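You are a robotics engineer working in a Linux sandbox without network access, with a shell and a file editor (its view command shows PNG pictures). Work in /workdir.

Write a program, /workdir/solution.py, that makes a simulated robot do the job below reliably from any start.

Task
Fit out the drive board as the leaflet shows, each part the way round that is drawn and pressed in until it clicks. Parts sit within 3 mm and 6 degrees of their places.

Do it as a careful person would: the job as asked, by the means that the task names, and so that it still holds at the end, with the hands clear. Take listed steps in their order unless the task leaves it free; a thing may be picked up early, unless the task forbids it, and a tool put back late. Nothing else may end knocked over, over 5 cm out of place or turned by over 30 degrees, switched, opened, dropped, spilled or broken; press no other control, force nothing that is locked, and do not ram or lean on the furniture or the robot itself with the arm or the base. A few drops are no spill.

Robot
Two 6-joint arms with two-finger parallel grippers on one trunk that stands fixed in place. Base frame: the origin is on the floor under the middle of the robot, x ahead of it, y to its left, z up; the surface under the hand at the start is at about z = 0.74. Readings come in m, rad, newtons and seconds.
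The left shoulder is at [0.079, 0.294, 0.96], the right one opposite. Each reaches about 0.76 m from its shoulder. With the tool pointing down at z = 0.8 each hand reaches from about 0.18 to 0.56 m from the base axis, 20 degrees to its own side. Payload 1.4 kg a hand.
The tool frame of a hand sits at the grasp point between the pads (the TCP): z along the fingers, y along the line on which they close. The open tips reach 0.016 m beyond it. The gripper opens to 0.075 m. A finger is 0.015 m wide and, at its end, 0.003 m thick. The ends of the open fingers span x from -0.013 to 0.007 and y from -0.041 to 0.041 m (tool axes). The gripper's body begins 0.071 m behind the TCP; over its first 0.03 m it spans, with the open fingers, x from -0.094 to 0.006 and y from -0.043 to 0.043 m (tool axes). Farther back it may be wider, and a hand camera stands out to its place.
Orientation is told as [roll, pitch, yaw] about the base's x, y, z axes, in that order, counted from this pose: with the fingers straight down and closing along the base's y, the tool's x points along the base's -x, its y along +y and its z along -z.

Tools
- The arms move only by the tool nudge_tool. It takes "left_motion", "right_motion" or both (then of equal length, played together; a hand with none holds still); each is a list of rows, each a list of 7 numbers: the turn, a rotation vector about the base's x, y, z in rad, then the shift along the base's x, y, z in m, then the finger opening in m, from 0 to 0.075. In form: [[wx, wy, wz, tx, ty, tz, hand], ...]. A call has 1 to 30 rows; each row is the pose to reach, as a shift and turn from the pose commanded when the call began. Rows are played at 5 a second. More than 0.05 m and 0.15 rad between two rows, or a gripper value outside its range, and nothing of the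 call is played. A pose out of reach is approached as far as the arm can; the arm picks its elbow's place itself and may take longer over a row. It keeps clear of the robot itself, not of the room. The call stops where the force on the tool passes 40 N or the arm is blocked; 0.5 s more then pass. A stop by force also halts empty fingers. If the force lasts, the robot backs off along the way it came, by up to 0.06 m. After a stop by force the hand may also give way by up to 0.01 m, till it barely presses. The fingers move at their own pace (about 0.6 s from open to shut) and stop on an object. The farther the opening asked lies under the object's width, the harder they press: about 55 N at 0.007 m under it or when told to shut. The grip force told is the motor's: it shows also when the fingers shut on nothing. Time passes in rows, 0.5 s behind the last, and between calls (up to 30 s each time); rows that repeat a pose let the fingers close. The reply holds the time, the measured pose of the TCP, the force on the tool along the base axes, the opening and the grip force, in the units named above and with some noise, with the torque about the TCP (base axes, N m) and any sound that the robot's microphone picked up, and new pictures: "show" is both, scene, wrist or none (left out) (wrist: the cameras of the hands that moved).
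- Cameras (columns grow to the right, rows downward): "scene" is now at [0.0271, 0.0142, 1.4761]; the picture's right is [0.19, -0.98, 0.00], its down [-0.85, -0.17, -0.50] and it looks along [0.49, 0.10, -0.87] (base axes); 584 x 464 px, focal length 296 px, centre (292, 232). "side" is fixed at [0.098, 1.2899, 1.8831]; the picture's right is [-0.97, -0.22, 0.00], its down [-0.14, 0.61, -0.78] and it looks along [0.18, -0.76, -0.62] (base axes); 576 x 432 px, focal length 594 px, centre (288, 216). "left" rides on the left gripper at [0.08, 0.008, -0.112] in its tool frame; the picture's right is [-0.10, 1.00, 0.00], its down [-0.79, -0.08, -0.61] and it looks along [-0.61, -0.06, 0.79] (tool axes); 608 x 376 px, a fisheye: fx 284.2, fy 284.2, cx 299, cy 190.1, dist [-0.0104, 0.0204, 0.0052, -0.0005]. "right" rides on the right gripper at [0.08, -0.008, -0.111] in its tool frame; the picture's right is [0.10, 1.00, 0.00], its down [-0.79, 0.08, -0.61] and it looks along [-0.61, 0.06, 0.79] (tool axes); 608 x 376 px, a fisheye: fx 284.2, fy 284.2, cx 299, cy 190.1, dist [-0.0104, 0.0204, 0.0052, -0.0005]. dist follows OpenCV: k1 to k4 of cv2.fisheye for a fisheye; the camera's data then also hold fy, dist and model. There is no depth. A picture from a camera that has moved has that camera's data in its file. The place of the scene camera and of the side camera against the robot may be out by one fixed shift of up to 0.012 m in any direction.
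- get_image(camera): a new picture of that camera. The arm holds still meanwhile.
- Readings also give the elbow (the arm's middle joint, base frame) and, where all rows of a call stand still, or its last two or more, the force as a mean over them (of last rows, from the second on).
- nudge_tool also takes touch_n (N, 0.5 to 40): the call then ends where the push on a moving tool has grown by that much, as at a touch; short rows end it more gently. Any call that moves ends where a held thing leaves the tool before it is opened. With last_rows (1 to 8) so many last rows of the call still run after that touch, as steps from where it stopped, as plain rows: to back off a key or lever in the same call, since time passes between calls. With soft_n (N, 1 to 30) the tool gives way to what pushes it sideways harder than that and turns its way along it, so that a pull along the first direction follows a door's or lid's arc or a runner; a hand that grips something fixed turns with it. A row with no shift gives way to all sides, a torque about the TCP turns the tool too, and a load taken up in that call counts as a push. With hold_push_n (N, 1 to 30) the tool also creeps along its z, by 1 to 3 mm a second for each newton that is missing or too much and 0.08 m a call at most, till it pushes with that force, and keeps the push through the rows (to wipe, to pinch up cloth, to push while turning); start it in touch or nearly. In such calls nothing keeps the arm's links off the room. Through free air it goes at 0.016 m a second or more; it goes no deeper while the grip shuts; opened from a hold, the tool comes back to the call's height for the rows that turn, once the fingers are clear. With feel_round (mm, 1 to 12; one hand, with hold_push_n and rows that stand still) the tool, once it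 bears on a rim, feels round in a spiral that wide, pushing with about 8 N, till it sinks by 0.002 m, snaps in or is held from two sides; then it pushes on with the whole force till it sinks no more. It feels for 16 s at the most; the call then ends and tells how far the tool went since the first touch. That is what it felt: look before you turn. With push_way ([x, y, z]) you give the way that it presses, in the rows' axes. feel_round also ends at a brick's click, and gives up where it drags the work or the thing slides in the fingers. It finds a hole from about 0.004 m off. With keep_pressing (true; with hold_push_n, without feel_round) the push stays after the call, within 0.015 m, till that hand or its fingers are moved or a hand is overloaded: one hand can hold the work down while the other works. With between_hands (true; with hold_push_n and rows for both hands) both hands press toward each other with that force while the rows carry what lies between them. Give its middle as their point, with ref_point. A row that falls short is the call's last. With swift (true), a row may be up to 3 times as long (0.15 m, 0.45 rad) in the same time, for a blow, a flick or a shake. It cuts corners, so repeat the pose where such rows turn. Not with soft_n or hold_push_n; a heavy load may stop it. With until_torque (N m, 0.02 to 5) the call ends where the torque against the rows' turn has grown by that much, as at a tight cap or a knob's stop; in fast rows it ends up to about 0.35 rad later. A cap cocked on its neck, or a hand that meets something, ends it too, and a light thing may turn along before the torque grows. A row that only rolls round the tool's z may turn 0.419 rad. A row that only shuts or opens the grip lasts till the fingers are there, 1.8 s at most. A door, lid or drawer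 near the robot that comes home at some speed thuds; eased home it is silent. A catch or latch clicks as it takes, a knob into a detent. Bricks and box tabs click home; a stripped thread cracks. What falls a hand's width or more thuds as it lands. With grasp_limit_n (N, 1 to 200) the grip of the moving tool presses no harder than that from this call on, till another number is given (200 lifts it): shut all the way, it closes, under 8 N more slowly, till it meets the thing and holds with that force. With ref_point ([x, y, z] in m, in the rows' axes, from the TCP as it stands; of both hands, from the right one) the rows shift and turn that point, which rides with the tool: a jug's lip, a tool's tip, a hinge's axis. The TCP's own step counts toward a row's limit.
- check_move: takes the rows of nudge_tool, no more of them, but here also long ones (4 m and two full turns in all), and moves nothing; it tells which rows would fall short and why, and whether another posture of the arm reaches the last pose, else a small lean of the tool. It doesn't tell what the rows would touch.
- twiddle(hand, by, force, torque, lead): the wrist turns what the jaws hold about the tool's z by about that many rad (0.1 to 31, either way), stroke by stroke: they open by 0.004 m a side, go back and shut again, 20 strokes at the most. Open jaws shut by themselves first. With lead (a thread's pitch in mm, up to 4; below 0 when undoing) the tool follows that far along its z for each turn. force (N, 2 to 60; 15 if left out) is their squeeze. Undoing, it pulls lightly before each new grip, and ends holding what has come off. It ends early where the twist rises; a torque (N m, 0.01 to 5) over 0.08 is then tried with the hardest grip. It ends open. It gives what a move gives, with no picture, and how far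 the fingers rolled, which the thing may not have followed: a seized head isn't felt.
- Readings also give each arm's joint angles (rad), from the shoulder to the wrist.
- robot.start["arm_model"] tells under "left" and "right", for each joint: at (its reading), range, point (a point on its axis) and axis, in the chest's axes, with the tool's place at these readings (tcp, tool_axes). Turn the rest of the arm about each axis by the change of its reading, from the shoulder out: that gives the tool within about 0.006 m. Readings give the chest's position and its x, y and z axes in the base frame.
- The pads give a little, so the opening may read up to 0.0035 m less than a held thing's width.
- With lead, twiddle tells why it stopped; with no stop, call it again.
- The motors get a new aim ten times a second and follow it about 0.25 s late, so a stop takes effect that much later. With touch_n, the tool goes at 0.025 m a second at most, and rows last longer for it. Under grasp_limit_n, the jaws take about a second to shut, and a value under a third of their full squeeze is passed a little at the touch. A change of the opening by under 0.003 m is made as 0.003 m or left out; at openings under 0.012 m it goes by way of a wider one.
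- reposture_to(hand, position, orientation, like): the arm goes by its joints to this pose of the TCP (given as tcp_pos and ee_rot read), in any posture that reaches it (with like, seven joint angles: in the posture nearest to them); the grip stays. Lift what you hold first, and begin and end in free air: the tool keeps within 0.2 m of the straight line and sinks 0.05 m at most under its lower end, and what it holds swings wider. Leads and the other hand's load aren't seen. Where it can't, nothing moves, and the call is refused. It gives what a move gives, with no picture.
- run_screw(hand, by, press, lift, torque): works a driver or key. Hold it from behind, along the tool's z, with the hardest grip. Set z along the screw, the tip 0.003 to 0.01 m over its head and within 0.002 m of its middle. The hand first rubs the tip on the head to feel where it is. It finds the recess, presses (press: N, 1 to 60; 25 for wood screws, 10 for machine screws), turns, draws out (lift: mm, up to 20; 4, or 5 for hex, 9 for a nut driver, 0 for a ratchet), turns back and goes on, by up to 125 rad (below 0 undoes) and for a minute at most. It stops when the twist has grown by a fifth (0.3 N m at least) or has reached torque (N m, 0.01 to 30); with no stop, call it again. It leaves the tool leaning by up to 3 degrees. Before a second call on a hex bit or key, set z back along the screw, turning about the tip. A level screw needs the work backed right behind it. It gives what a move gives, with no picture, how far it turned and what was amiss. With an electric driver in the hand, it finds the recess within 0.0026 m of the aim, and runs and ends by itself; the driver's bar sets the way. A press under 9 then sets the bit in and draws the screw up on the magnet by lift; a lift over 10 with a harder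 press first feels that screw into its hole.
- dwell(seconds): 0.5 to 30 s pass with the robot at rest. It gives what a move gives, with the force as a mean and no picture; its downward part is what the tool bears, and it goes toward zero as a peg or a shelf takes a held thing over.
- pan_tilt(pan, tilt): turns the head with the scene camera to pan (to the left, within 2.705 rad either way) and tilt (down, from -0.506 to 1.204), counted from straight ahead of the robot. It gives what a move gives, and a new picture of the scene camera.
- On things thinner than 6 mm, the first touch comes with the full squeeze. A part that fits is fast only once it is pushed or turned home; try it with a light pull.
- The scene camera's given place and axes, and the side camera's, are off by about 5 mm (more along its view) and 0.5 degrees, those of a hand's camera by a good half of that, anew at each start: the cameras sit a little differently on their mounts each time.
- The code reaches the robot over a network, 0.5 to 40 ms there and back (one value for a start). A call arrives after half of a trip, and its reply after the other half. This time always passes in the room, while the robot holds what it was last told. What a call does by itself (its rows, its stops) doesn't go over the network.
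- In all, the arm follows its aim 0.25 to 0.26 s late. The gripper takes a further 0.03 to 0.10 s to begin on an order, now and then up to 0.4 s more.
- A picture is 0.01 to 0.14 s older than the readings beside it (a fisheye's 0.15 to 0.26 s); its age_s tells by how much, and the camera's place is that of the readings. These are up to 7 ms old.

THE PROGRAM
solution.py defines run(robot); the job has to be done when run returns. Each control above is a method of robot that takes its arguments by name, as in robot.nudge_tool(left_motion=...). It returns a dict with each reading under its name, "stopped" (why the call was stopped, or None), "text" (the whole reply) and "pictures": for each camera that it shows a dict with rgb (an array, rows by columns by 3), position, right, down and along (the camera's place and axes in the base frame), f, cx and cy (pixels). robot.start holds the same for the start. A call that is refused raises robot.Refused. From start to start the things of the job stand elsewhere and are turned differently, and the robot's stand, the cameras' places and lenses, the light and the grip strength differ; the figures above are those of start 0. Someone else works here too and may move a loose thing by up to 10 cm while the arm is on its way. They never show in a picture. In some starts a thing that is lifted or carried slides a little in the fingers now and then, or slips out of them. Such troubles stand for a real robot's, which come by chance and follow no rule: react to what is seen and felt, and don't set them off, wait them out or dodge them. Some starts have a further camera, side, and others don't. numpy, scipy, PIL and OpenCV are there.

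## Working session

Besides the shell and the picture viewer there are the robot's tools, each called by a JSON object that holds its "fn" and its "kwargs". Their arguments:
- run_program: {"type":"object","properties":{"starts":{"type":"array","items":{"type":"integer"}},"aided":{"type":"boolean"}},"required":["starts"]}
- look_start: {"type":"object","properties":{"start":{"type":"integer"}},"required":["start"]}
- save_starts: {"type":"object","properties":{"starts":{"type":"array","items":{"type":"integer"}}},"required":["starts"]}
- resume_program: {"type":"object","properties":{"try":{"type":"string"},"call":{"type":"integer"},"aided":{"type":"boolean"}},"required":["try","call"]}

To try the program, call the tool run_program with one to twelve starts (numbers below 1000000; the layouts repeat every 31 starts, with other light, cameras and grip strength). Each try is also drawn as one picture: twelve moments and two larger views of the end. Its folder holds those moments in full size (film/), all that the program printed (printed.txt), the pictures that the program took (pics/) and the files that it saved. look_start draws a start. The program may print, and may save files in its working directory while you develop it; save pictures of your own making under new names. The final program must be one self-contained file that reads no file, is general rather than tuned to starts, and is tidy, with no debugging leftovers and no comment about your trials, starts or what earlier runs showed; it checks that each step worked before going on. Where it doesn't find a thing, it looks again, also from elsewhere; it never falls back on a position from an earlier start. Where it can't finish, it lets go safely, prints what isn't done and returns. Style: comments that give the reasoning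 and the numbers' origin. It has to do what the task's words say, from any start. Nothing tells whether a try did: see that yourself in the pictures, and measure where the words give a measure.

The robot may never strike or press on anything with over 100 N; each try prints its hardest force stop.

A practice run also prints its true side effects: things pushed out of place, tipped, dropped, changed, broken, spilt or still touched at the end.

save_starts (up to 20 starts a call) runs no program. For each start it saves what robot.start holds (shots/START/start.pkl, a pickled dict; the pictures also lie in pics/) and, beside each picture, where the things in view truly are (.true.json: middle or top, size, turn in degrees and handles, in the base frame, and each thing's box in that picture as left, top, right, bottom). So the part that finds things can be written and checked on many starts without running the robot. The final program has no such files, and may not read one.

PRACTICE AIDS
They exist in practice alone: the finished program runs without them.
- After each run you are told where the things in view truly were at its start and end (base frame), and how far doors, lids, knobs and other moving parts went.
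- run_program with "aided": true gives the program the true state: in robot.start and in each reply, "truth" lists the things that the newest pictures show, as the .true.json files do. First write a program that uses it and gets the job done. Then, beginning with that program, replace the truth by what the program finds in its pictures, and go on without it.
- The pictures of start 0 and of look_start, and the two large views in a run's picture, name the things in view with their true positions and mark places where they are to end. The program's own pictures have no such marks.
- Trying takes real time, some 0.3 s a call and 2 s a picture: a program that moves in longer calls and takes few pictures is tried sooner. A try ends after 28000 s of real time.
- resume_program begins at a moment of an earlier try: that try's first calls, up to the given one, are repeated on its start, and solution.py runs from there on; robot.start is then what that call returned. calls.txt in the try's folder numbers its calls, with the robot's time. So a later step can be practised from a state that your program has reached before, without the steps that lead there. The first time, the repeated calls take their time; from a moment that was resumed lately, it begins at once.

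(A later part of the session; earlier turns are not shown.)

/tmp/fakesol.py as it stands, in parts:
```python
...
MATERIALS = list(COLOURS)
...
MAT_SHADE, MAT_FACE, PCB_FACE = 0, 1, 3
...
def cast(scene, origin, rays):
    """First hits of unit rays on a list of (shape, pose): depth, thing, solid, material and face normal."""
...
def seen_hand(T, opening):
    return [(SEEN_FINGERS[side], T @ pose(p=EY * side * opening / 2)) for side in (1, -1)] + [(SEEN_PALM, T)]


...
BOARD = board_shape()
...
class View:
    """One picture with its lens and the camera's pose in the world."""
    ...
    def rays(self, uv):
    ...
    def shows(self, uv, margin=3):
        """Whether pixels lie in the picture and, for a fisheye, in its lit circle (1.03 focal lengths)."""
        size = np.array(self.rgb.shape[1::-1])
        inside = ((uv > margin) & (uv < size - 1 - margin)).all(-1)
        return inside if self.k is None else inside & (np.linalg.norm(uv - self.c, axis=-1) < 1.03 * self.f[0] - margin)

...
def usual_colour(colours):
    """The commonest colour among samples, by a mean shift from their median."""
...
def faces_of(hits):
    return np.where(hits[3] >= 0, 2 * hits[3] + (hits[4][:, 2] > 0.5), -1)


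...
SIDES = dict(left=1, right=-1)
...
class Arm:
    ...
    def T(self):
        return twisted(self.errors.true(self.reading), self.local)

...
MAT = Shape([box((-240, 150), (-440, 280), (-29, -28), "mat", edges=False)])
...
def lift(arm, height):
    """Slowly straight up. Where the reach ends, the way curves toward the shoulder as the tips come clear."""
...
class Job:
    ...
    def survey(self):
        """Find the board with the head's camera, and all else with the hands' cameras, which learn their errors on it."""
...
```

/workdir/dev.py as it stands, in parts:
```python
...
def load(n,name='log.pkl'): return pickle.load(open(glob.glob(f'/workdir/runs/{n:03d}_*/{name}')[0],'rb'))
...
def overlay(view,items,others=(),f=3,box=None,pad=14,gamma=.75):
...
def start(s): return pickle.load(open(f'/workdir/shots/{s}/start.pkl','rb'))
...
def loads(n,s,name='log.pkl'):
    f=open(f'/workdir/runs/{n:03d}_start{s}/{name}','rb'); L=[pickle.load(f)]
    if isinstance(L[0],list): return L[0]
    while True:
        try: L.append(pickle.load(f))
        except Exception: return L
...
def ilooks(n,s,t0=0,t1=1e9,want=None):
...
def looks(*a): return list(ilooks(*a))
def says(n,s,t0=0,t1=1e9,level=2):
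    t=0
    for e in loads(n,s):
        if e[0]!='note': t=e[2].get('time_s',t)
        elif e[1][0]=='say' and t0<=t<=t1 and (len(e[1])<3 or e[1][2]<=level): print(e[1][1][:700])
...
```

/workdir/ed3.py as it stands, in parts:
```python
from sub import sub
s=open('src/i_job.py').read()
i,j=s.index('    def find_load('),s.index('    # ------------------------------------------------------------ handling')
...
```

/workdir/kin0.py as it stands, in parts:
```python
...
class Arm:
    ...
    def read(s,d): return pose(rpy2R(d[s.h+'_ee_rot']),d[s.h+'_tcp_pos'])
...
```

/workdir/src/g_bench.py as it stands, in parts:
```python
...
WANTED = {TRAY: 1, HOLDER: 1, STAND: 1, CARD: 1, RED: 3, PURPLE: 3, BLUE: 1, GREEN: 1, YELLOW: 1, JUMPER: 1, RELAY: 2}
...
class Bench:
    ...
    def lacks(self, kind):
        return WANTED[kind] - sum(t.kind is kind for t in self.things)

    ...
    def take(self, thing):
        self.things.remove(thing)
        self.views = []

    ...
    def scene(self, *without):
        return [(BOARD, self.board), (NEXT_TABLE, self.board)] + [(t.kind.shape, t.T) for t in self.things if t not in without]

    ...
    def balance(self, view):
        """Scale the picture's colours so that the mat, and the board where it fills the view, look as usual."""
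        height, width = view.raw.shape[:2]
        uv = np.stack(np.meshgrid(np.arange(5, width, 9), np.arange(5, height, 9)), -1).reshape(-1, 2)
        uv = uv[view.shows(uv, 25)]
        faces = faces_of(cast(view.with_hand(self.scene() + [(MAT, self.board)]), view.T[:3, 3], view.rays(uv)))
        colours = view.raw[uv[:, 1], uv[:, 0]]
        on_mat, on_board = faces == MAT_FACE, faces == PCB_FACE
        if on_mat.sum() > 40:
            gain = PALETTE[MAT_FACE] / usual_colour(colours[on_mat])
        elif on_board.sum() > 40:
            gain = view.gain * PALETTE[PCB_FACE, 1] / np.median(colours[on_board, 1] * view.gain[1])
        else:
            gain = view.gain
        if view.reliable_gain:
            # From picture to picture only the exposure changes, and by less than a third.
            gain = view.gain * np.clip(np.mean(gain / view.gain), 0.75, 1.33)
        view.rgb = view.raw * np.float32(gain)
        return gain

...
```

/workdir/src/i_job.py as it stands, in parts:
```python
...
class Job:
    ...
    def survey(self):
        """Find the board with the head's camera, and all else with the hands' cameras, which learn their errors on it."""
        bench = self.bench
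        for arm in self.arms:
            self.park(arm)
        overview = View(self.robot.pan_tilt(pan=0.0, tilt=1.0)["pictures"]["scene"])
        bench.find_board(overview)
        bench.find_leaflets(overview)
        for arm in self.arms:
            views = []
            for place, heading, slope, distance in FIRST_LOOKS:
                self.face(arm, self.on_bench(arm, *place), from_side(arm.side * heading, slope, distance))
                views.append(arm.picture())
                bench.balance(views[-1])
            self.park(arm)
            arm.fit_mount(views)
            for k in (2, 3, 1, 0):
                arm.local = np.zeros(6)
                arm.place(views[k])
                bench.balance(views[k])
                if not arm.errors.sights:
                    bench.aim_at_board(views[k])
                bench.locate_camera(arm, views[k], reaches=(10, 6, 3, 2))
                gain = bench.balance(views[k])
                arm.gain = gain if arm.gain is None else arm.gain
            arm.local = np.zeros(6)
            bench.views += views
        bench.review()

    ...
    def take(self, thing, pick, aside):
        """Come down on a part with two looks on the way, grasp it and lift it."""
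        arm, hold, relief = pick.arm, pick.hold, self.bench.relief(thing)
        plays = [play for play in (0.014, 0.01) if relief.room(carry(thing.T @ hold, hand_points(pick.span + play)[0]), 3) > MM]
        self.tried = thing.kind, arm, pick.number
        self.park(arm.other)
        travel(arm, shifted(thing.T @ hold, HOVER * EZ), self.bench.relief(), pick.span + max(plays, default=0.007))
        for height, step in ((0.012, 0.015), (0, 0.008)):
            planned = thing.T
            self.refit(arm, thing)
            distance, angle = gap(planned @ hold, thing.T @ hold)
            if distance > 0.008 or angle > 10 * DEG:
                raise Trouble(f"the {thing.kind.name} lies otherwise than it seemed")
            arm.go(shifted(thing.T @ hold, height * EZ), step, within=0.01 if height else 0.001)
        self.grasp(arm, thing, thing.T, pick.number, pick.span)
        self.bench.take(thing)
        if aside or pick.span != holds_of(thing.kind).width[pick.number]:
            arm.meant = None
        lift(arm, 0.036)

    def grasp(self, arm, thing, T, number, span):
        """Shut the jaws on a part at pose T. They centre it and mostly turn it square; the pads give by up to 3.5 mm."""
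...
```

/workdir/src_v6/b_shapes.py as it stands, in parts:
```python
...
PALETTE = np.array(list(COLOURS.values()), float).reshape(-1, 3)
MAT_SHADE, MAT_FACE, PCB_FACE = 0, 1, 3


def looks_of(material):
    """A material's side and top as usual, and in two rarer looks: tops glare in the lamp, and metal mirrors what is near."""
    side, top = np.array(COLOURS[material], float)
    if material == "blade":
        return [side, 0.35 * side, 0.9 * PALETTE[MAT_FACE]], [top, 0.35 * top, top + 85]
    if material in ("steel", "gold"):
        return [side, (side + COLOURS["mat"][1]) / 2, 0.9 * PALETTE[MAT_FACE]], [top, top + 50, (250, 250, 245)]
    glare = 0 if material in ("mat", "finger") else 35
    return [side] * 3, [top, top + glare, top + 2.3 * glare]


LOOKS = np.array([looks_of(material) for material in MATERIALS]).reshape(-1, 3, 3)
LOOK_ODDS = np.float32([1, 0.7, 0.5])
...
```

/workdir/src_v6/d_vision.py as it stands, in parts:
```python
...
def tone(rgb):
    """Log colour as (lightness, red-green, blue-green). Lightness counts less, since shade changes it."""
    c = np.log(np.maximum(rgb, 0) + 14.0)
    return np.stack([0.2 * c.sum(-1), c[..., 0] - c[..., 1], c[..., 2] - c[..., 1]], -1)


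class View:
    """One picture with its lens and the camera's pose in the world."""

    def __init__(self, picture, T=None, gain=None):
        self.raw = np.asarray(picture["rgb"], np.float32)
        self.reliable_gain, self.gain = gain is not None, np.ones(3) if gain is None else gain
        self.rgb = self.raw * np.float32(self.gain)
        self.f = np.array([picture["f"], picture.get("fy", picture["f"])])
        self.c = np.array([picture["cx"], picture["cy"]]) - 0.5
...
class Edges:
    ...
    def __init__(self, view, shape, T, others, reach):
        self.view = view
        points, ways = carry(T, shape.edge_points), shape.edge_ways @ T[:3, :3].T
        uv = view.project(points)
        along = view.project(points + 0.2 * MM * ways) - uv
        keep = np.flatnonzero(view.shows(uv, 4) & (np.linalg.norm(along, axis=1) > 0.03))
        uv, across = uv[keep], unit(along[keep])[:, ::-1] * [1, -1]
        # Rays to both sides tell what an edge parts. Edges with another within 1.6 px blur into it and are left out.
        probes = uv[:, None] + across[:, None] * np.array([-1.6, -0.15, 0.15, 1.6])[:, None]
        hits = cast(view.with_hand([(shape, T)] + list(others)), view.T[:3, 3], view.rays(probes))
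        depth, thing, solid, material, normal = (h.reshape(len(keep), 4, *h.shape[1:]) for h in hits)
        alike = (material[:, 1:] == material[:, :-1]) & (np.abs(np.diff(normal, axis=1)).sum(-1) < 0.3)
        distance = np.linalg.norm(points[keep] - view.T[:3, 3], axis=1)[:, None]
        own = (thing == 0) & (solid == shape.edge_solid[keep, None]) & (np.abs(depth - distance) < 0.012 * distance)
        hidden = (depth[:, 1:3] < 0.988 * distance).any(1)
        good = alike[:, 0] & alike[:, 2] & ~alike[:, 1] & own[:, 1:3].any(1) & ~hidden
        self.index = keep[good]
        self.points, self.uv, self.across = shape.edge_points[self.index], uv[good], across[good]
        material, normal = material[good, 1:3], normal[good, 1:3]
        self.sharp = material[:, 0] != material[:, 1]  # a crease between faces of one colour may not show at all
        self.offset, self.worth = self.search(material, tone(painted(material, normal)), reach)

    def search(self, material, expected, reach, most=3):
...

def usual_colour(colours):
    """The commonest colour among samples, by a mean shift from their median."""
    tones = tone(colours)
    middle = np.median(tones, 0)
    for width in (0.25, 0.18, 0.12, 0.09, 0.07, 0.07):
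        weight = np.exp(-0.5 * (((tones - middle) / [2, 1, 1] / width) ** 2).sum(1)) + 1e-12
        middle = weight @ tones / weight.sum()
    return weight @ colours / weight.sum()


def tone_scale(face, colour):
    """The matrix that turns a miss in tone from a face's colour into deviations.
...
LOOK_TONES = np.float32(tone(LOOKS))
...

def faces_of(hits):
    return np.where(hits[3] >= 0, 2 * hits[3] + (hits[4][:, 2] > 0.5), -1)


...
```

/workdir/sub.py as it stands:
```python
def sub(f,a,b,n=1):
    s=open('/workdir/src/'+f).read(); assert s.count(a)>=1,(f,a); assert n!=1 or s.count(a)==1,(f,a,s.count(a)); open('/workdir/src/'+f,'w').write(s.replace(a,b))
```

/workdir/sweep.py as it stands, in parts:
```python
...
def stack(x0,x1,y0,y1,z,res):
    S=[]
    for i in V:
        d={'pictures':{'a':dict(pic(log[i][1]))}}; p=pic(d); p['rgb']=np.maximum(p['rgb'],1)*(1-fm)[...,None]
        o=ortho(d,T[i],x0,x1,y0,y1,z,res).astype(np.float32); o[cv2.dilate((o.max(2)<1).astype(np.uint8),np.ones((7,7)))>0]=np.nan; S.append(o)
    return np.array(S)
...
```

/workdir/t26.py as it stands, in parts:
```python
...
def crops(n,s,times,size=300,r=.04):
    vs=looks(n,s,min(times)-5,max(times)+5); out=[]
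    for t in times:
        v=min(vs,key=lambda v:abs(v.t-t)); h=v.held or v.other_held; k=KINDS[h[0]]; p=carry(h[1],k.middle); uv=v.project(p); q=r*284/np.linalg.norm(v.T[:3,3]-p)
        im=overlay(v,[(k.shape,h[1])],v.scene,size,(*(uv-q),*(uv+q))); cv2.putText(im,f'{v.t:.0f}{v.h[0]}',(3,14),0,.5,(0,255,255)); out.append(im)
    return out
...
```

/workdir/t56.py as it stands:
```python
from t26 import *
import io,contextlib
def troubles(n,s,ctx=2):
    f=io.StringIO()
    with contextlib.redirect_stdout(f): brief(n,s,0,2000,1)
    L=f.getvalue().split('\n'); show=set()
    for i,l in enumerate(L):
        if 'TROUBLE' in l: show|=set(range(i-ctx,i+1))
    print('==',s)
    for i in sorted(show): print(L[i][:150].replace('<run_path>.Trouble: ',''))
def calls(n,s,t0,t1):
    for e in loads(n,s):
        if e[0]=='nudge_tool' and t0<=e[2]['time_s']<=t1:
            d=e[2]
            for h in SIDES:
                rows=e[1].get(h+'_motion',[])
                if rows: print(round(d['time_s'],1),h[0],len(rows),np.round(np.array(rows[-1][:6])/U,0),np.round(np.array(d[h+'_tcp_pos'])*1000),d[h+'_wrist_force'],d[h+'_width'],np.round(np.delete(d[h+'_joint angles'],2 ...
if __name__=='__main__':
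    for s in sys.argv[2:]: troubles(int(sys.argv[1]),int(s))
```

View /workdir/runs/018_start71/film/00_0s.png

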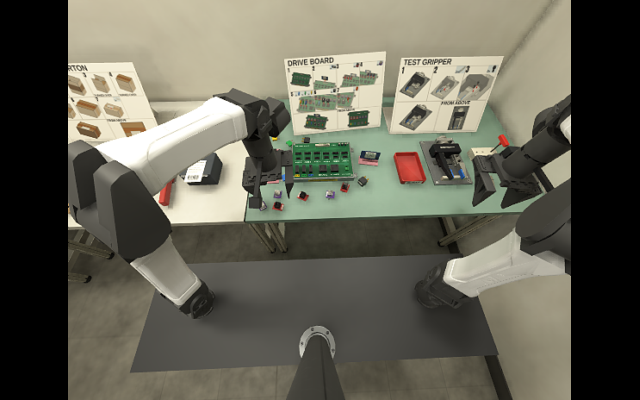

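```bash
cd /workdir && python3 - <<'E'
from sub import sub
sub('i_job.py',"""        lift(arm, 0.036)
""","""        lift(arm, 0.036)
        arm.popped = None  # if a part came out of a socket just now, it is the one in the hand
""")
E
cat t24.py | head -40; python3 - <<'E'
from t56 import *
says(18,71,0,430,2)
L=loads(18,71)
for t in L[0][2]['truth']: print(t['name'],t.get('centre'),t.get('yaw'),t.get('tilt'))
E
```

```text
from fake import *
def setup(layout):
    rb=FakeRobot(layout); job=Job(rb); b=job.bench; b.board=rb.B; b.things=[Thing(t.kind,t.T) for t in rb.things]
    b.ground=Relief([(ROBOT,np.eye(4)),(NEIGHBOURS,b.board),(rb.leaf,b.board)])
    for e in rb.err.values(): e.values=Errors.USUAL.copy()
    return rb,job,b
def put(rb,arm,T):
    rb.read[arm.name]=rb.cmd[arm.name]=arm.errors.reading_for(T); arm.take(rb.reply()); arm.aim=arm.reading
def desc(t): return f"lean {np.arccos(np.clip(-t[2,2],-1,1))/DEG:.0f} az {np.arctan2(t[1,2],t[0,2])/DEG:.0f} close {np.round(t[:3,1],1)} at {np.round(t[:3,3]*1000)}"
if __name__=='__main__':
  import __main__
  for layout in map(int,sys.argv[1:]):
    rb,job,b=setup(layout); rng=np.random.default_rng(0); rb.nudge_tool=lambda **k: rb.reply()
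    for seat in SEATS:
        thing=next(t for t in b.loose() if t.kind is seat.kind); b.take(thing); plan=job.plan(thing); H=plan.holds
        ks=np.argwhere(plan.seated<plan.seated.min()+1.2); txt=''
        for k,n in ks[rng.permutation(len(ks))[:4]]:
            arm=job.arms[k]; arm.load,arm.hold,arm.width,arm.meant=thing,H.T[n],H.width[n],n; rb.w[arm.name]=arm.width; rb.w[arm.other.name]=.075
            _,goal=plan.seat_pose(arm); mouth=shifted(goal,EZ*seat.depth)
            put(rb,arm,shifted(mouth,.025*EZ)@arm.hold); put(rb,arm.other,parking(arm.other.side))
            res=[]; ov,ot=viewpoint,travel
            def vp(*a):
                res.append('novp'); r=ov(*a); res[-1]=r; return r
            g=Job.post_watcher.__globals__; g['viewpoint']=vp; Arm.follow=lambda *a,**k:None
            r=job.post_watcher(arm,mouth); g['viewpoint']=ov
            if r:
                eye=((res[0]@arm.other.mount)-mouth)[:3,3]; own=((mouth@arm.hold@arm.mount)-mouth)[:3,3]
                txt+=f" ok d{np.linalg.norm(eye)*1000:.0f} a{np.arccos(unit(eye)@unit(own))/DEG:.0f} e{np.arcsin(unit(eye)[2])/DEG:.0f} |"
            else: txt+=f" {'NOVP' if isinstance(res[0],str) else 'NOWAY'} {arm.name} {desc(arm.T)} |"
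            arm.load=None
        print(seat.name,txt,flush=True)
        thing.T,thing.seat=b.board@seat.T,seat; b.things.append(thing)
  search scrap tray 1 [0.9, 0.05, -0.13] [array([ 568., -410.,  754.])]
  search fuse holder 1 [0.96, -0.13] [array([612., 166., 749.])]
  search card stand 1 [0.22, 0.02, -0.01, -0.31] [array([ 619., -261.,  749.])]
  search processor card 1 [0.09, -0.05, -0.19] [array([ 624., -250.,  746.])]
  search red driver 3 [0.75, 0.67, 0.31, 0.06, -0.64] [array([408., 139., 756.]), array([449.,  43., 755.]), array([ 484., -126.,  755.])]
  search purple driver 3 [0.89, 0.86, 0.62, 0.16, 0.11, -0.21] [array([463., 143., 753.]), array([413., 201., 754.]), array([454., -66., 753.])]
  search blue fuse 1 [0.64, 0.38, 0.01, -0.03] [array([542., 124., 745.])]
  search green fuse 1 [0.81, -0.1, -0.12, -0.3, -0.45] [array([737.,  99., 745.])]
  search yellow fuse 1 [0.74, 0.06, 0.04, -0.2, -0.29] [array([771., 169., 745.])]
  search loop jumper 1 [0.83, -0.04, -0.12, -0.22, -0.28] [array([577., 221., 747.])]
  search relay 2 [0.85, 0.04, -0.07, -0.41, -0.45] [array([735.,  30., 754.]), array([ 633., -252.,  754.])]
t64 seek ['processor card', 'relay']
  search card stand 1 [0.32, 0.31] [array([562., 165., 748.])]
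  search processor card 1 [0.03, 0.02, -0.54] [array([ 624., -250.,  746.])]
  search relay 1 [0.04, -0.07, -0.27, -0.39, -0.41, -0.45] [array([ 605., -267.,  758.])]
  search processor card 1 [0.08, -0.54] [array([ 615., -285.,  746.])]
  search relay 1 [0.04, -0.02, -0.07, -0.39, -0.41] [array([ 605., -267.,  758.])]
  search processor card 1 [0.08, -0.53] [array([ 615., -285.,  746.])]
  search relay 1 [0.04, -0.02, -0.07, -0.39, -0.4] [array([ 605., -267.,  758.])]
  search processor card 1 [0.08, -0.53] [array([ 615., -285.,  746.])]
  search relay 1 [0.04, -0.02, -0.07, -0.39, -0.4] [array([ 605., -267.,  758.])]
  search processor card 1 [0.08, -0.53] [array([ 615., -285.,  746.])]
  search relay 1 [0.04, -0.02, -0.07, -0.39, -0.4] [array([ 605., -267.,  758.])]
  search processor card 1 [0.08, -0.53] [array([ 615., -285.,  746.])]
  search relay 1 [0.04, -0.02, -0.07, -0.39, -0.4] [array([ 605., -267.,  758.])]
  search processor card 1 [0.08, -0.53] [array([ 615., -285.,  746.])]
  search relay 1 [0.04, -0.02, -0.07, -0.38, -0.4] [array([ 605., -267.,  758.])]
  search processor card 1 [-0.08, -0.21, -0.53] [array([ 617., -285.,  746.])]
  search relay 1 [-0.02, -0.11, -0.16, -0.38, -0.4] [array([ 633., -252.,  754.])]
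  search processor card 1 [-0.08, -0.1, -0.53] [array([ 617., -285.,  746.])]
  search relay 1 [0.01, -0.11, -0.16, -0.4, -0.48] [array([ 632., -256.,  758.])]
  search processor card 1 [-0.08, -0.1, -0.11, -0.53] [array([ 653., -288.,  746.])]
  search relay 1 [0.03, -0.11, -0.16, -0.4, -0.48] [array([ 634., -256.,  758.])]
  search processor card 1 [0.02, -0.08, -0.09, -0.53] [array([ 631., -253.,  779.])]
  search relay 1 [0.02, -0.11, -0.16, -0.4] [array([ 627., -262.,  754.])]
  search processor card 1 [-0.08, -0.19, -0.53] [array([ 653., -288.,  746.])]
  search relay 1 [-0.08, -0.11, -0.16, -0.4] [array([ 616., -261.,  754.])]
t427 TROUBLE ^^^^
  File "solution.py", line 1929, in seek
    raise Trouble("not in sight: " + ", ".join(kind.name for kind in kinds if bench.lacks(kind)))
<run_path>.Trouble: not in sight: processor card, relay

t427 slide green fuse at [737.  99.] left F1 lean 52 az -46 close [0.8 0.2 0.6] at [737.  70. 745.] by [ 0. 56.]
processor card [0.604, -0.244, 0.776] -100.0 1
motor driver [0.433, 0.042, 0.755] -29.0 0
motor driver [0.392, 0.137, 0.755] 165.0 0
motor driver [0.468, -0.128, 0.755] -113.0 0
motor driver [0.446, 0.142, 0.753] -96.0 0
motor driver [0.397, 0.2, 0.753] 122.0 0
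motor driver [0.438, -0.067, 0.753] -11.0 0
blade fuse [0.755, 0.168, 0.745] -82.0 88
blade fuse [0.722, 0.098, 0.745] -50.0 88
blade fuse [0.526, 0.122, 0.745] 102.0 78
plug-in relay [0.495, -0.207, 0.754] -56.0 90
plug-in relay [0.719, 0.028, 0.754] 80.0 90
loop jumper [0.561, 0.22, 0.747] -160.0 90
fuse holder [0.595, 0.165, 0.75] -90.0 0
gripper finger [0.539, -0.611, 0.778] -90.0 0
scrap tray [0.555, -0.41, 0.754] -90.0 0
```

```bash
cd /workdir && cat > t70.py <<'E'
from t56 import *
n,s,t0,t1=map(int,sys.argv[1:5])
vs=looks(n,s,t0,t1)
ims=[]
for v in vs[:9]:
    im=overlay(v,[(BOARD,v.B)],(),1,(0,0,608,376)); cv2.putText(im,f'{v.t:.0f}{v.h[0]}',(3,14),0,.5,(0,255,255)); ims.append(im)
while len(ims)%3: ims.append(0*ims[0])
cv2.imwrite('v/a.png',np.vstack([np.hstack(ims[i:i+3]) for i in range(0,len(ims),3)]))
E
python3 t70.py 18 71 0 100
```

```text
(no output)
```

View /workdir/v/a.png

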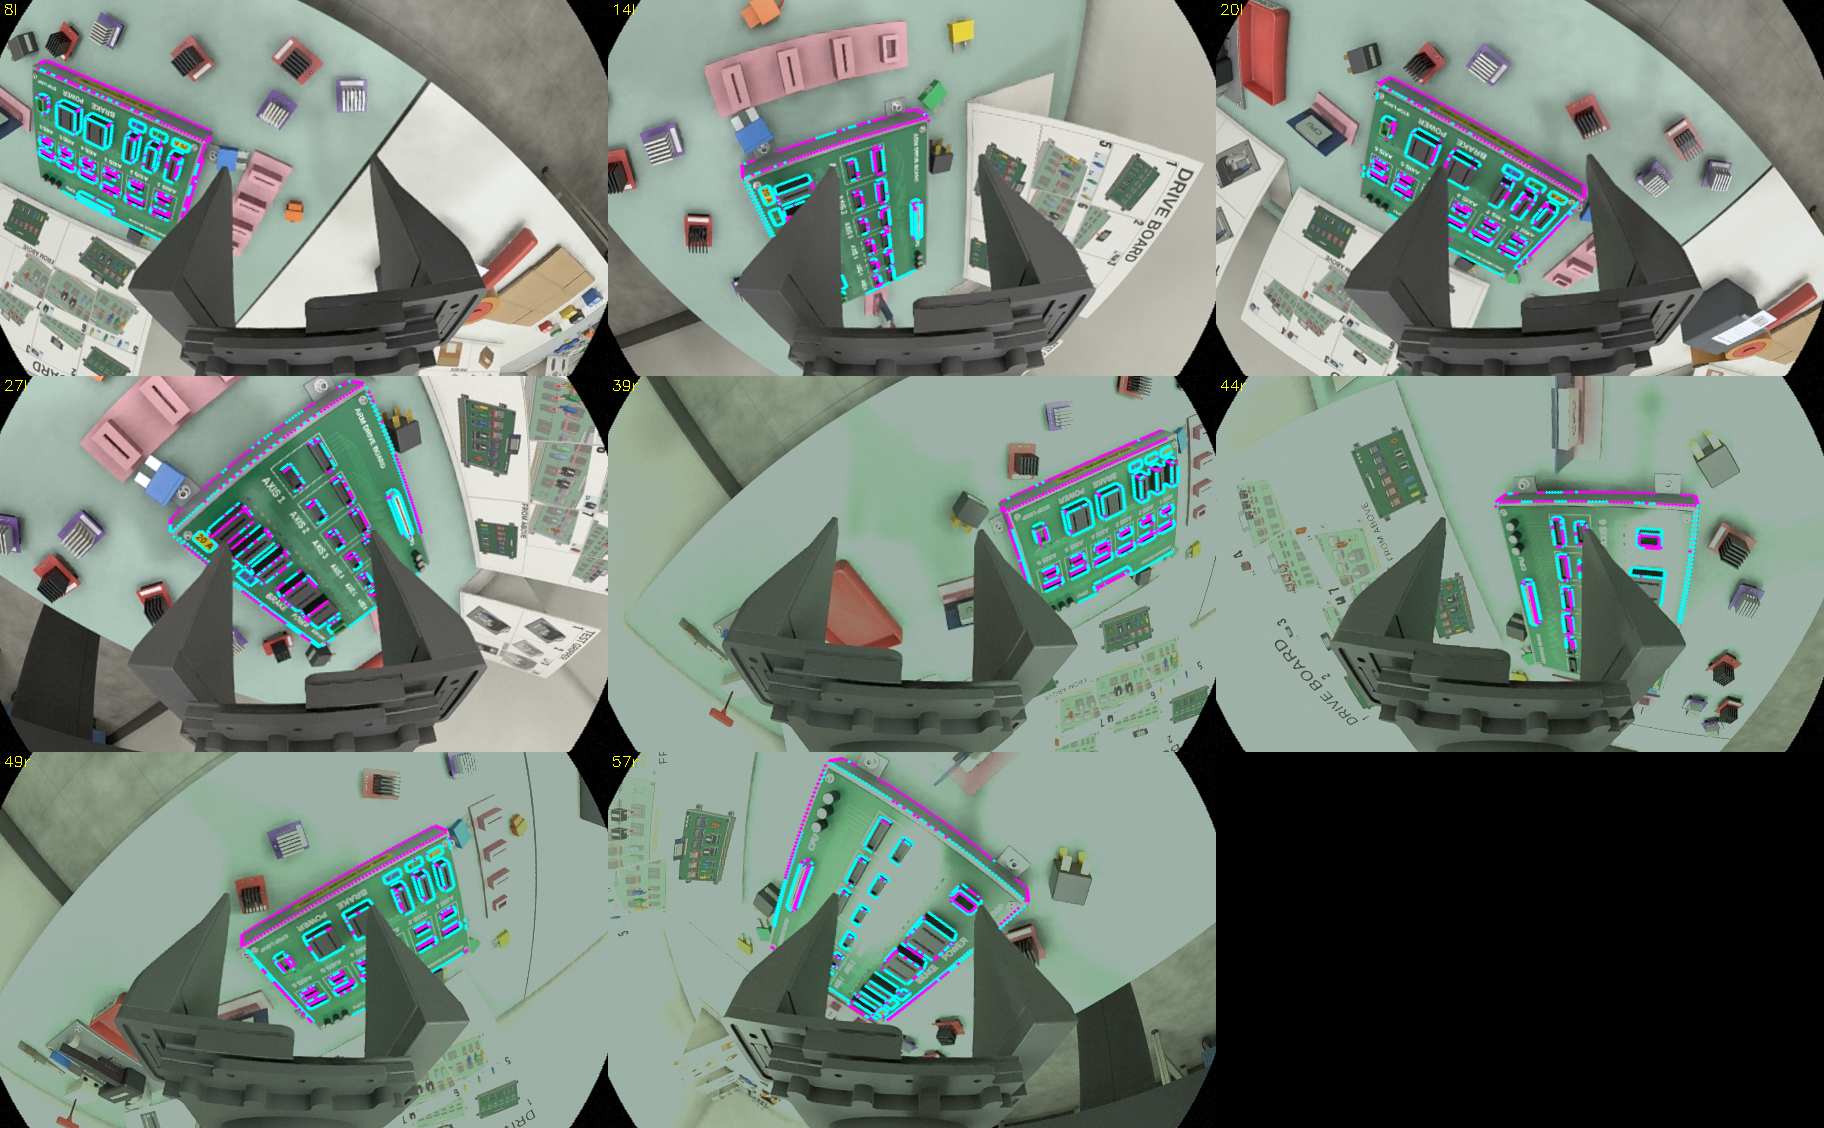

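```bash
cd /workdir && cat > t71.py <<'E'
from t56 import *
import glob,re
seen=set()
for p in sorted(glob.glob('runs/01[3-8]_start*/log.pkl'))[::-1]:
    n,s=map(int,re.findall(r'(\d+)_start(\d+)',p)[0])
    if s in seen: continue
    seen.add(s)
    f=open(p,'rb'); out={}
    k=0
    while k<8:
        try: e=pickle.load(f)
        except Exception: break
        if e[0]=='nudge_tool' and e[2]['pictures']:
            k+=1
            for h,pc in e[2]['pictures'].items():
                r=np.asarray(pc['rgb'])[20:200,150:450].reshape(-1,3)
                out.setdefault(h,[]).append((np.median(r,0),(r>=252).any(1).mean()))
    print(n,s,*[f"{h[0]} {np.mean([a for a,b in o],0).round()} sat {max(b for a,b in o):.2f}" for h,o in out.items()])
E
python3 t71.py; python3 - <<'E'
from t56 import *
vs=looks(18,71,0,100)
ims=[v.raw.astype(np.uint8)[...,::-1] for v in vs[4:8]]
cv2.imwrite('v/a.png',np.vstack([np.hstack(ims[:2]),np.hstack(ims[2:])]))
E
```

```text
18 89 l [138. 153. 130.] sat 0.03 r [135. 152. 132.] sat 0.05
18 87 l [103. 130. 119.] sat 0.00 r [132. 157. 148.] sat 0.03
18 77 l [124. 143. 120.] sat 0.01 r [132. 152. 127.] sat 0.01
18 73 l [136. 154. 127.] sat 0.02 r [134. 152. 129.] sat 0.00
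18 71 l [119. 142. 117.] sat 0.01 r [220. 250. 218.] sat 0.64
18 68 l [112. 123. 103.] sat 0.00 r [129. 145. 125.] sat 0.00
18 67 l [136. 151. 126.] sat 0.03 r [146. 157. 130.] sat 0.16
18 66 l [120. 134. 116.] sat 0.00 r [108. 119.  97.] sat 0.00
18 65 l [114. 140. 125.] sat 0.01 r [104. 125. 112.] sat 0.00
18 64 l [102. 124. 110.] sat 0.00 r [130. 151. 132.] sat 0.02
18 63 l [105. 121. 103.] sat 0.00 r [147. 186. 176.] sat 0.07
18 62 l [ 97. 108.  94.] sat 0.00 r [148. 163. 156.] sat 0.05
17 7 l [133. 153. 128.] sat 0.01 r [152. 164. 140.] sat 0.00
17 58 l [128. 148. 130.] sat 0.02 r [109. 125. 107.] sat 0.00
17 56 l [118. 134. 118.] sat 0.00 r [123. 141. 122.] sat 0.00
17 53 l [113. 124. 100.] sat 0.00 r [134. 149. 122.] sat 0.04
17 51 l [128. 142. 123.] sat 0.00 r [112. 130. 116.] sat 0.00
17 47 l [112. 124. 101.] sat 0.00 r [116. 137. 112.] sat 0.00
17 44 l [124. 147. 133.] sat 0.01 r [140. 157. 132.] sat 0.04
17 40 l [123. 142. 125.] sat 0.04 r [110. 132. 120.] sat 0.00
17 34 l [117. 138. 118.] sat 0.01 r [100. 114.  97.] sat 0.00
17 29 l [120. 133. 115.] sat 0.00 r [125. 141. 120.] sat 0.00
17 18 l [118. 132. 110.] sat 0.00 r [144. 157. 132.] sat 0.01
17 10 l [117. 144. 123.] sat 0.00 r [121. 137. 118.] sat 0.00
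15 9 l [ 99. 110.  90.] sat 0.00 r [108. 122. 102.] sat 0.00
15 3 l [100. 114.  95.] sat 0.00 r [123. 133. 112.] sat 0.00
14 8
14 5
14 27
14 25
14 22
14 20
14 16
14 11
14 1
13 4
13 17
13 14
```

View /workdir/v/a.png

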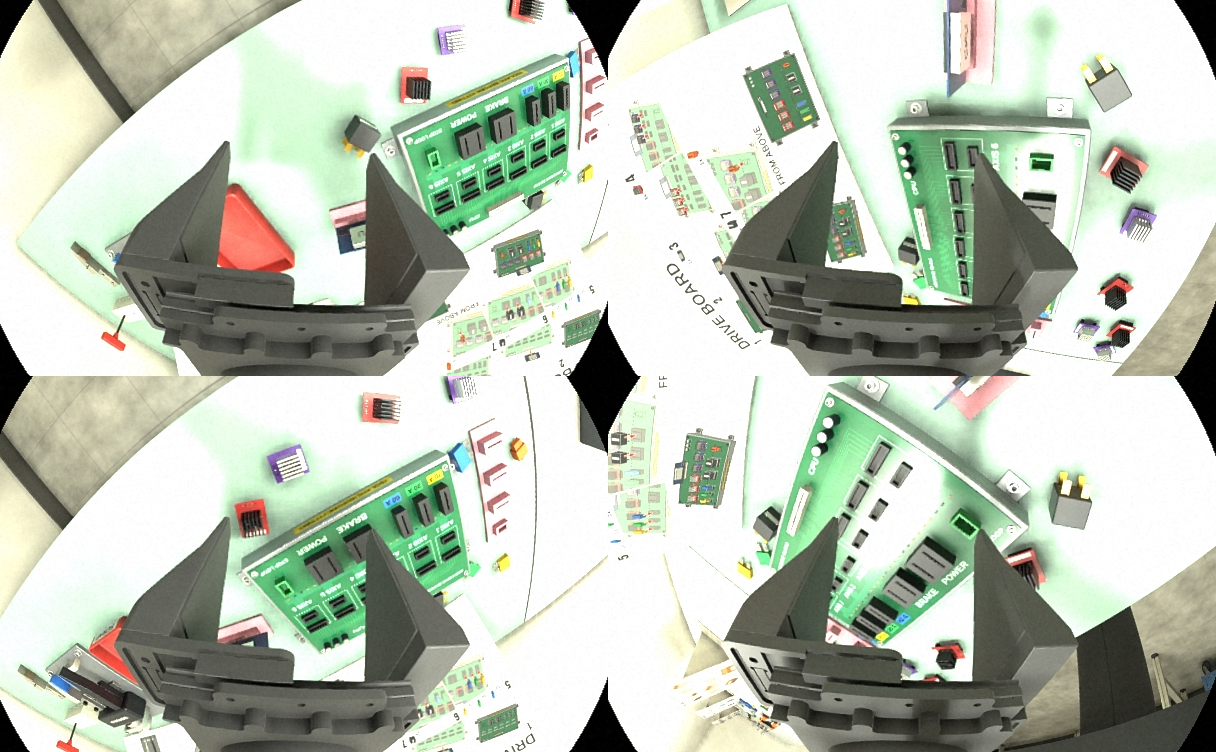

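```bash
cd /workdir && ls shots | sort -n | tr '\n' ' '; cat > t72.py <<'E'
from t56 import *
def fingerlevel(pc,h):
    v=View(pc,MOUNT0[h]); uv=np.stack(np.meshgrid(np.arange(5,600,6),np.arange(5,370,6)),-1).reshape(-1,2)
    hit=cast(seen_hand(np.eye(4),.075)[:2],v.T[:3,3],v.rays(uv)); m=(hit[3]>=0)&(hit[2]<2)
    return np.median(v.raw[uv[m,1],uv[m,0]],0), v.raw[uv[:,1],uv[:,0]][v.shows(uv)].mean()
if __name__=='__main__':
    for s in sorted(map(int,os.listdir('shots'))):
        d=start(s); print(s,*[f"{h[0]} {fingerlevel(d['pictures'][h],h)[0][1]:.0f} m{fingerlevel(d['pictures'][h],h)[1]:.0f}" for h in SIDES],end=' | ')
    print()
    for s in (71,67,63,62):
        d=loads(18,s)[0][2]; print(s,*[f"{h[0]} {fingerlevel(d['pictures'][h],h)}" for h in SIDES],d['right_tcp_pos'])
    for v in ilooks(18,71,0,1700):
        if v.h=='right' and v.d['right_width']>.07: print(int(v.t),fingerlevel(v.d['pictures']['right'],'right')[0][1],end=' | ')
E
python3 t72.py
```

```text
0 1 2 3 4 5 6 7 8 9 10 11 12 13 14 15 16 17 18 19 20 21 22 23 24 25 26 27 28 29 30 0 l 44 m124 r 41 m111 | 1 l 40 m109 r 48 m117 | 2 l 47 m128 r 34 m100 | 3 l 35 m96 r 34 m94 | 4 l 54 m143 r 50 m135 | 5 l 42 m109 r 32 m86 | 6 l 50 m129 r 46 m122 | 7 l 46 m118 r 48 m132 | 8 l 28 m78 r 37 m97 | 9 l 44 m111 r 30 m90 | 10 l 51 m127 r 38 m110 | 11 l 53 m124 r 37 m92 | 12 l 51 m131 r 49 m135 | 13 l 48 m119 r 46 m127 | 14 l 45 m125 r 39 m113 | 15 l 36 m105 r 46 m122 | 16 l 42 m114 r 35 m97 | 17 l 48 m124 r 49 m122 | 18 l 43 m123 r 43 m125 | 19 l 40 m114 r 28 m86 | 20 l 60 m148 r 48 m119 | 21 l 44 m112 r 41 m117 | 22 l 40 m102 r 50 m130 | 23 l 47 m134 r 43 m122 | 24 l 52 m140 r 51 m133 | 25 l 35 m96 r 36 m93 | 26 l 44 m113 r 36 m99 | 27 l 51 m130 r 44 m110 | 28 l 50 m132 r 46 m126 | 29 l 42 m114 r 46 m130 | 30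 l 58 m147 r 42 m113 | 
71 l (array([47., 51., 43.], dtype=float32), np.float32(115.28273)) r (array([69., 71., 60.], dtype=float32), np.float32(164.67361)) [0.2513, -0.4682, 0.9999]
67 l (array([53., 52., 44.], dtype=float32), np.float32(137.61801)) r (array([44., 41., 33.], dtype=float32), np.float32(110.22689)) [0.2549, -0.4706, 0.9706]
63 l (array([38., 39., 34.], dtype=float32), np.float32(104.30757)) r (array([51., 56., 55.], dtype=float32), np.float32(126.156075)) [0.2955, -0.156, 1.0152]
62 l (array([40. , 37.5, 33.5], dtype=float32), np.float32(106.15144)) r (array([42., 39., 39.], dtype=float32), np.float32(109.62373)) [0.2675, -0.0593, 0.9713]
38 94.0 | 43 86.0 | 49 97.0 | 56 88.0 | 144 94.0 | 314 102.0 | 341 90.0 | 367 83.0 | 392 118.5 | 426 82.0 | 592 100.0 | 595 100.0 | 662 89.0 | 823 97.0 | 856 84.0 | 878 81.0 | 904 100.0 | 930 80.0 | 1001 80.0 | 1004 87.0 | 1222 80.0 | 1229 75.0 | 1237 74.0 | 1284 80.0 | 1287 82.0 | 
```

```bash
cd /workdir && cat /tmp/smoke.txt; cat > t73.py <<'E'
from t56 import *
for n,s in [(18,89),(18,87),(18,77),(18,71),(18,67),(18,66),(18,63),(18,62),(17,7),(17,58),(17,44),(17,34)]:
    vs=looks(n,s,0,66)[:8]; out={}
    for v in vs:
        uv=np.stack(np.meshgrid(np.arange(5,608,9),np.arange(5,376,9)),-1).reshape(-1,2); uv=uv[v.shows(uv,25)]
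        hits=cast(v.hand and [(sh,v.T@T) for sh,T in v.hand[:3]]+[(BOARD,v.B),(MAT,v.B)],v.T[:3,3],v.rays(uv)); f=faces_of(hits); c=v.rgb[uv[:,1],uv[:,0]]
        fing=hits[3]==MATERIALS.index('finger')
        out.setdefault(v.h,[]).append(np.r_[usual_colour(c[fing]),np.median(c[f==PCB_FACE],0),(v.raw[uv[:,1],uv[:,0]][f==MAT_FACE]>250).any(1).mean()*100])
    print(s,*[f"{h[0]} {np.mean(o,0).round()} sd {np.std(o,0)[[1,4]].round()}" for h,o in out.items()])
E
python3 t73.py
```

```text
89 l [48. 48. 46. 52. 99. 68.  0.] sd [6. 6.] r [ 46.  46.  43.  65. 112.  81.   0.] sd [2. 7.]
87 l [ 48.  49.  47.  54. 103.  73.   0.] sd [7. 7.] r [ 46.  47.  45.  66. 111.  83.   1.] sd [2. 6.]
77 l [43. 44. 42. 49. 97. 66.  0.] sd [8. 5.] r [ 43.  44.  42.  56. 105.  74.   0.] sd [10.  5.]
71 l [ 50.  50.  48.  48. 101.  68.   0.] sd [8. 1.] r [ 47.  56.  46.  67. 130.  83.  77.] sd [ 3. 12.]
67 l [ 42.  43.  41.  51. 102.  68.   2.] sd [7. 6.] r [ 40.  41.  39.  57. 110.  77.   1.] sd [ 8. 11.]
66 l [44. 45. 43. 48. 97. 65.  0.] sd [6. 5.] r [ 40.  41.  38.  72. 116.  86.   0.] sd [ 5. 13.]
63 l [49. 49. 47. 46. 93. 63.  0.] sd [8. 6.] r [ 47.  49.  47.  70. 115.  86.   0.] sd [3. 8.]
62 l [49. 49. 47. 47. 94. 64.  0.] sd [10.  5.] r [ 48.  49.  47.  68. 114.  84.   0.] sd [11.  8.]
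7 l [43. 44. 42. 47. 93. 63.  1.] sd [6. 7.] r [ 46.  46.  43.  59. 108.  76.   0.] sd [10.  5.]
58 l [ 47.  48.  46.  51. 101.  70.   1.] sd [6. 6.] r [ 42.  42.  40.  68. 113.  84.   0.] sd [3. 7.]
44 l [45. 46. 43. 48. 99. 68.  0.] sd [9. 5.] r [ 39.  40.  36.  65. 109.  79.   1.] sd [3. 7.]
34 l [48. 49. 47. 47. 95. 64.  0.] sd [6. 4.] r [ 44.  45.  42.  60. 104.  77.   0.] sd [2. 5.]
```

```bash
cd /workdir && grep -n "LOOKS\b\|LOOK_TONES\|LOOK_SCALES\|likeness(\|ordinariness(\|painted(\|\.rgb = \|LOOK_ODDS" src/*.py | grep -v "FIRST_LOOKS\|FURTHER_LOOKS" | cut -c1-170; ps aux | grep fake | head -3; cat /tmp/f_25.txt | tail -5
```

```text
src/b_shapes.py:29:LOOKS = np.array([looks_of(material) for material in MATERIALS]).reshape(-1, 3, 3)
src/b_shapes.py:30:LOOK_ODDS = np.float32([1, 0.7, 0.5])
src/d_vision.py:16:        self.rgb = self.raw * np.float32(self.gain)
src/d_vision.py:69:def painted(material, normal):
src/d_vision.py:72:    return LOOKS[2 * material] * (1 - up) + LOOKS[2 * material + 1] * up
src/d_vision.py:98:        self.offset, self.worth = self.search(material, tone(painted(material, normal)), reach)
src/d_vision.py:115:        miss = (np.sqrt(np.einsum("...k,...k", misses, misses)) + 0.2 * (1 - LOOK_ODDS)[:, None, None]).min(2)
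src/d_vision.py:192:LOOK_TONES = np.float32(tone(LOOKS))
src/d_vision.py:193:LOOK_SCALES = np.float32([[tone_scale(face, colour) for colour in looks] for face, looks in enumerate(LOOKS)])
src/d_vision.py:196:def likeness(tones, face):
src/d_vision.py:198:    misses = [(tones - usual) @ scale.T for usual, scale in zip(LOOK_TONES[face], LOOK_SCALES[face])]
src/d_vision.py:199:    return np.maximum.reduce([odds * np.exp(-0.5 * np.einsum("...k,...k", m, m)) for odds, m in zip(LOOK_ODDS, misses)])
src/d_vision.py:202:def ordinariness(tones, faces):
src/d_vision.py:204:    result = np.maximum(likeness(tones, MAT_FACE), likeness(tones, MAT_SHADE))
src/d_vision.py:207:        result[where] = np.maximum(result[where], likeness(tones[where], face))
src/d_vision.py:233:        self.without, self.evidence = ordinariness(self.tones, behind), {}
src/d_vision.py:241:                odds = (likeness(self.tones, face) + 0.04) / (self.without + 0.1)
src/d_vision.py:256:        misses = [((tone(painted(h[3], h[4])[:, 0]) - self.tones[inner].reshape(-1, 3)) ** 2).sum(1) for h in hits]
src/g_bench.py:93:        view.rgb = view.raw * np.float32(PALETTE[MAT_FACE] / usual_colour(view.sample(view.project(ahead), view.raw)))
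src/g_bench.py:106:        lightness, redness, _ = np.moveaxis(tone(view.sample(view.project(bench_grid(xs, ys)))) - LOOK_TONES[MAT_FACE, 0], -1, 0)
src/g_bench.py:131:        view.rgb = view.raw * np.float32(gain)
src/g_bench.py:176:        own = np.maximum(likeness(tones, face), likeness(tones, face + 1))
src/g_bench.py:177:        other = ordinariness(tones, faces_of(hits).reshape(uv.shape[:2]))
agent    10872  0.0  0.0   3660  2400 ?        S    20:16   0:00 xargs -P2 -I{} sh -c timeout 1500 python3 -u fake.py {} > "/tmp/f_$(echo {} | tr -d " =.").txt" 2>&1
agent    10873  0.0  0.1   5260  4184 ?        S    20:16   0:00 sh -c timeout 1500 python3 -u fake.py 25 > "/tmp/f_$(echo 25 | tr -d " =.").txt" 2>&1
agent    10874  0.0  0.0   7696  3264 ?        S    20:16   0:00 timeout 1500 python3 -u fake.py 25
t117 take red driver right cost 1.5  at [ 368. -124.  755.]
t131 grasp right lean 30 az -39 close [0.6 0.8 0. ] at [ 365. -121.  773.] w 20.0/19.0
t132 plug axis 3 right lean 30 az -0 close [0. 1. 0.] at [558. -17. 801.]
  watcher True eye [ 15. 291.  85.] lean 50 az -90 close [ 1. -0.  0.] at [569. 137. 848.]
  lined [ 0.  -0.  -0.1  0.1 -0.  -0.1] looks 6
```

```bash
cd /workdir && python3 - <<'E'
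from sub import sub
sub('b_shapes.py','''    glare = 0 if material in ("mat", "finger") else 35
''','''    glare = 0 if material in ("mat", "finger") else 35
''')
sub('d_vision.py','''def painted(material, normal):
    """Expected colours of faces in each of their looks, between those of a side and those of a top."""
    up = np.clip(normal[..., 2:, None], 0, 1)
    return LOOKS[2 * material] * (1 - up) + LOOKS[2 * material + 1] * up


''','')
s=open('src/d_vision.py').read()
a=s.index('def usual_colour'); b=s.index('def faces_of')
block=s[a:b]; s=s[:a]+s[b:]
c=block.index('LOOK_TONES = ')
block=block[:c]+'''class Palette:
    """How the faces look to a camera. One that is overexposed cuts its colours off at a ceiling."""

    def __init__(self, ceiling=np.inf):
        looks = LOOKS.copy()
        if np.isfinite(ceiling).all():
            looks[MAT_FACE] *= [[1], [0.87], [0.76]]  # its hue comes back where it is a little darker
        self.ceiling, self.tones = ceiling, np.float32(tone(np.minimum(looks, ceiling)))
        self.scales = np.float32([[tone_scale(face, c) for c in np.minimum(looks[face], ceiling)] for face in range(len(looks))])

    def painted(self, material, normal):
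        """Expected colours of faces in each of their looks, between those of a side and those of a top."""
        up = np.clip(normal[..., 2:, None], 0, 1)
        return np.minimum(LOOKS[2 * material] * (1 - up) + LOOKS[2 * material + 1] * up, self.ceiling)

    def likeness(self, tones, face):
        """How much (0 to 1) some tones look like a face."""
        misses = [(tones - usual) @ scale.T for usual, scale in zip(self.tones[face], self.scales[face])]
        return np.maximum.reduce([odds * np.exp(-0.5 * np.einsum("...k,...k", m, m)) for odds, m in zip(LOOK_ODDS, misses)])

    def ordinariness(self, tones, faces):
        """How much pixels look like the mat, lit or in shade, or like whatever else is known to be there."""
        result = np.maximum(self.likeness(tones, MAT_FACE), self.likeness(tones, MAT_SHADE))
        for face in np.unique(faces[faces > MAT_FACE]):
            where = faces == face
            result[where] = np.maximum(result[where], self.likeness(tones[where], face))
        return result


USUAL_PALETTE = Palette()


'''
a=s.index('class View:'); s=s[:a]+block+s[a:]
open('src/d_vision.py','w').write(s)
sub('d_vision.py','''        self.rgb = self.raw * np.float32(self.gain)
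''','''        self.rgb, self.palette = self.raw * np.float32(self.gain), USUAL_PALETTE
''')
sub('d_vision.py','''        self.sharp = material[:, 0] != material[:, 1]  # a crease between faces of one colour may not show at all
        self.offset, self.worth = self.search(material, tone(painted(material, normal)), reach)
''','''        colours = view.palette.painted(material, normal)
        blown = np.where(material[..., None] < 0, PALETTE[MAT_FACE], colours[:, :, 0]) > 0.9 * view.palette.ceiling
        # A crease between faces of one colour may not show at all, nor does an edge between two that are overexposed.
        self.sharp = (material[:, 0] != material[:, 1]) & ~blown.all((1, 2))
        self.offset, self.worth = self.search(material, tone(colours), reach)
''')
sub('d_vision.py','= ordinariness(self.tones','= view.palette.ordinariness(self.tones')
sub('d_vision.py','odds = (likeness(','odds = (self.view.palette.likeness(')
sub('d_vision.py','''        misses = [((tone(painted(h[3], h[4])[:, 0]) - self.tones[inner].reshape(-1, 3)) ** 2).sum(1) for h in hits]
''','''        expected = [tone(self.view.palette.painted(h[3], h[4])[:, 0]) for h in hits]
        misses = [((tones - self.tones[inner].reshape(-1, 3)) ** 2).sum(1) for tones in expected]
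''')
sub('g_bench.py','- LOOK_TONES[MAT_FACE, 0]','- tone(PALETTE[MAT_FACE])')
sub('g_bench.py','''        own = np.maximum(likeness(tones, face), likeness(tones, face + 1))
        other = ordinariness(''','''        own = np.maximum(view.palette.likeness(tones, face), view.palette.likeness(tones, face + 1))
        other = view.palette.ordinariness(''')
sub('g_bench.py','''        on_mat, on_board = faces == MAT_FACE, faces == PCB_FACE
        if on_mat.sum() > 40:
            gain = PALETTE[MAT_FACE] / usual_colour(colours[on_mat])
        elif''','''        on_mat, on_board, on_fingers = faces == MAT_FACE, faces == PCB_FACE, faces // 2 == MATERIALS.index("finger")
        if on_mat.sum() > 40 and usual_colour(colours[on_mat]).max() < 245:
            gain = PALETTE[MAT_FACE] / usual_colour(colours[on_mat])
        elif on_mat.sum() > 40:
            # The camera is overexposed. Its own dark fingers give the colour cast well, and the level to about 15 %.
            gain = view.gain if view.reliable_gain else FINGER_GREY / usual_colour(colours[on_fingers])
        elif''')
sub('g_bench.py','''        view.rgb = view.raw * np.float32(gain)
        return gain''','''        view.rgb = view.raw * np.float32(gain)
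        view.palette = Palette(255 * gain) if (245 * gain < PALETTE[MAT_FACE]).any() else USUAL_PALETTE
        return gain''')
sub('b_shapes.py','''MAT_SHADE, MAT_FACE, PCB_FACE = 0, 1, 3
''','''MAT_SHADE, MAT_FACE, PCB_FACE = 0, 1, 3
FINGER_GREY = np.array([46, 47, 45])  # the commonest colour on a hand's own fingers
''')
E
cat > t74.py <<'E'
# replay the survey of a logged try
from t56 import *
def replay(n,s,t1=None):
    L=loads(n,s); pics=[e[2] for e in L if e[0]=='nudge_tool' and e[2]['pictures']][:8]; ov=next(e[2] for e in L if e[0]=='pan_tilt')
    class R: start=L[0][2]; Refused=Exception; pan_tilt=staticmethod(lambda **k:ov)
    job=Job(R); it=iter(pics); job.park=job.face=lambda *a:None
    def wait(arm,**k): d=next(it); arm.take(d); arm.other.take(d)
    for a in job.arms: a.wait=functools.partial(wait,a)
    old=job.bench.search; scores=[]
    def search(kind,h):
        r=old(kind,h); k=job.bench.lacks(kind); scores.append((kind.name,[round(float(a),2) for a,*_ in r][:k+1])); return r
    job.bench.search=search; job.survey(); return job,scores
if __name__=='__main__':
    from t5 import TRUE
    for a in sys.argv[1:]:
        n,s=map(int,a.split(':')); t=time.time(); job,scores=replay(n,s); b=job.bench
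        print(s,' '.join(f"{k.split()[0][:4]}{k.split()[-1][:2]}{v}" for k,v in scores),'lacks',[k.name for k in WANTED if b.lacks(k)],[np.round(a.gain,2) for a in job.arms],round(time.time()-t))
        if len(sys.argv)==2:
            ims=[overlay(v,[(t.kind.shape,t.T) for t in b.things],b.scene()[:1],1,(0,0,608,376)) for v in b.views[4:]]
            cv2.imwrite('v/a.png',np.vstack([np.hstack(ims[:2]),np.hstack(ims[2:])]))
E
python3 t74.py 18:71
```

```text
71 scratr[1.0, 0.05] fuseho[0.92, -0.03] cardst[0.74, -0.11] procca[0.66, -0.0] reddr[0.78, 0.75, 0.73, -0.0] purpdr[0.89, 0.8, 0.14, 0.03] bluefu[0.82, 0.1] greefu[0.81, 0.1] yellfu[0.89, 0.08] loopju[0.97, -0.0] relare[0.95, 0.68, 0.23] lacks ['purple driver'] [array([0.94, 0.95, 1.01]), array([0.48, 0.48, 0.51])] 117
```

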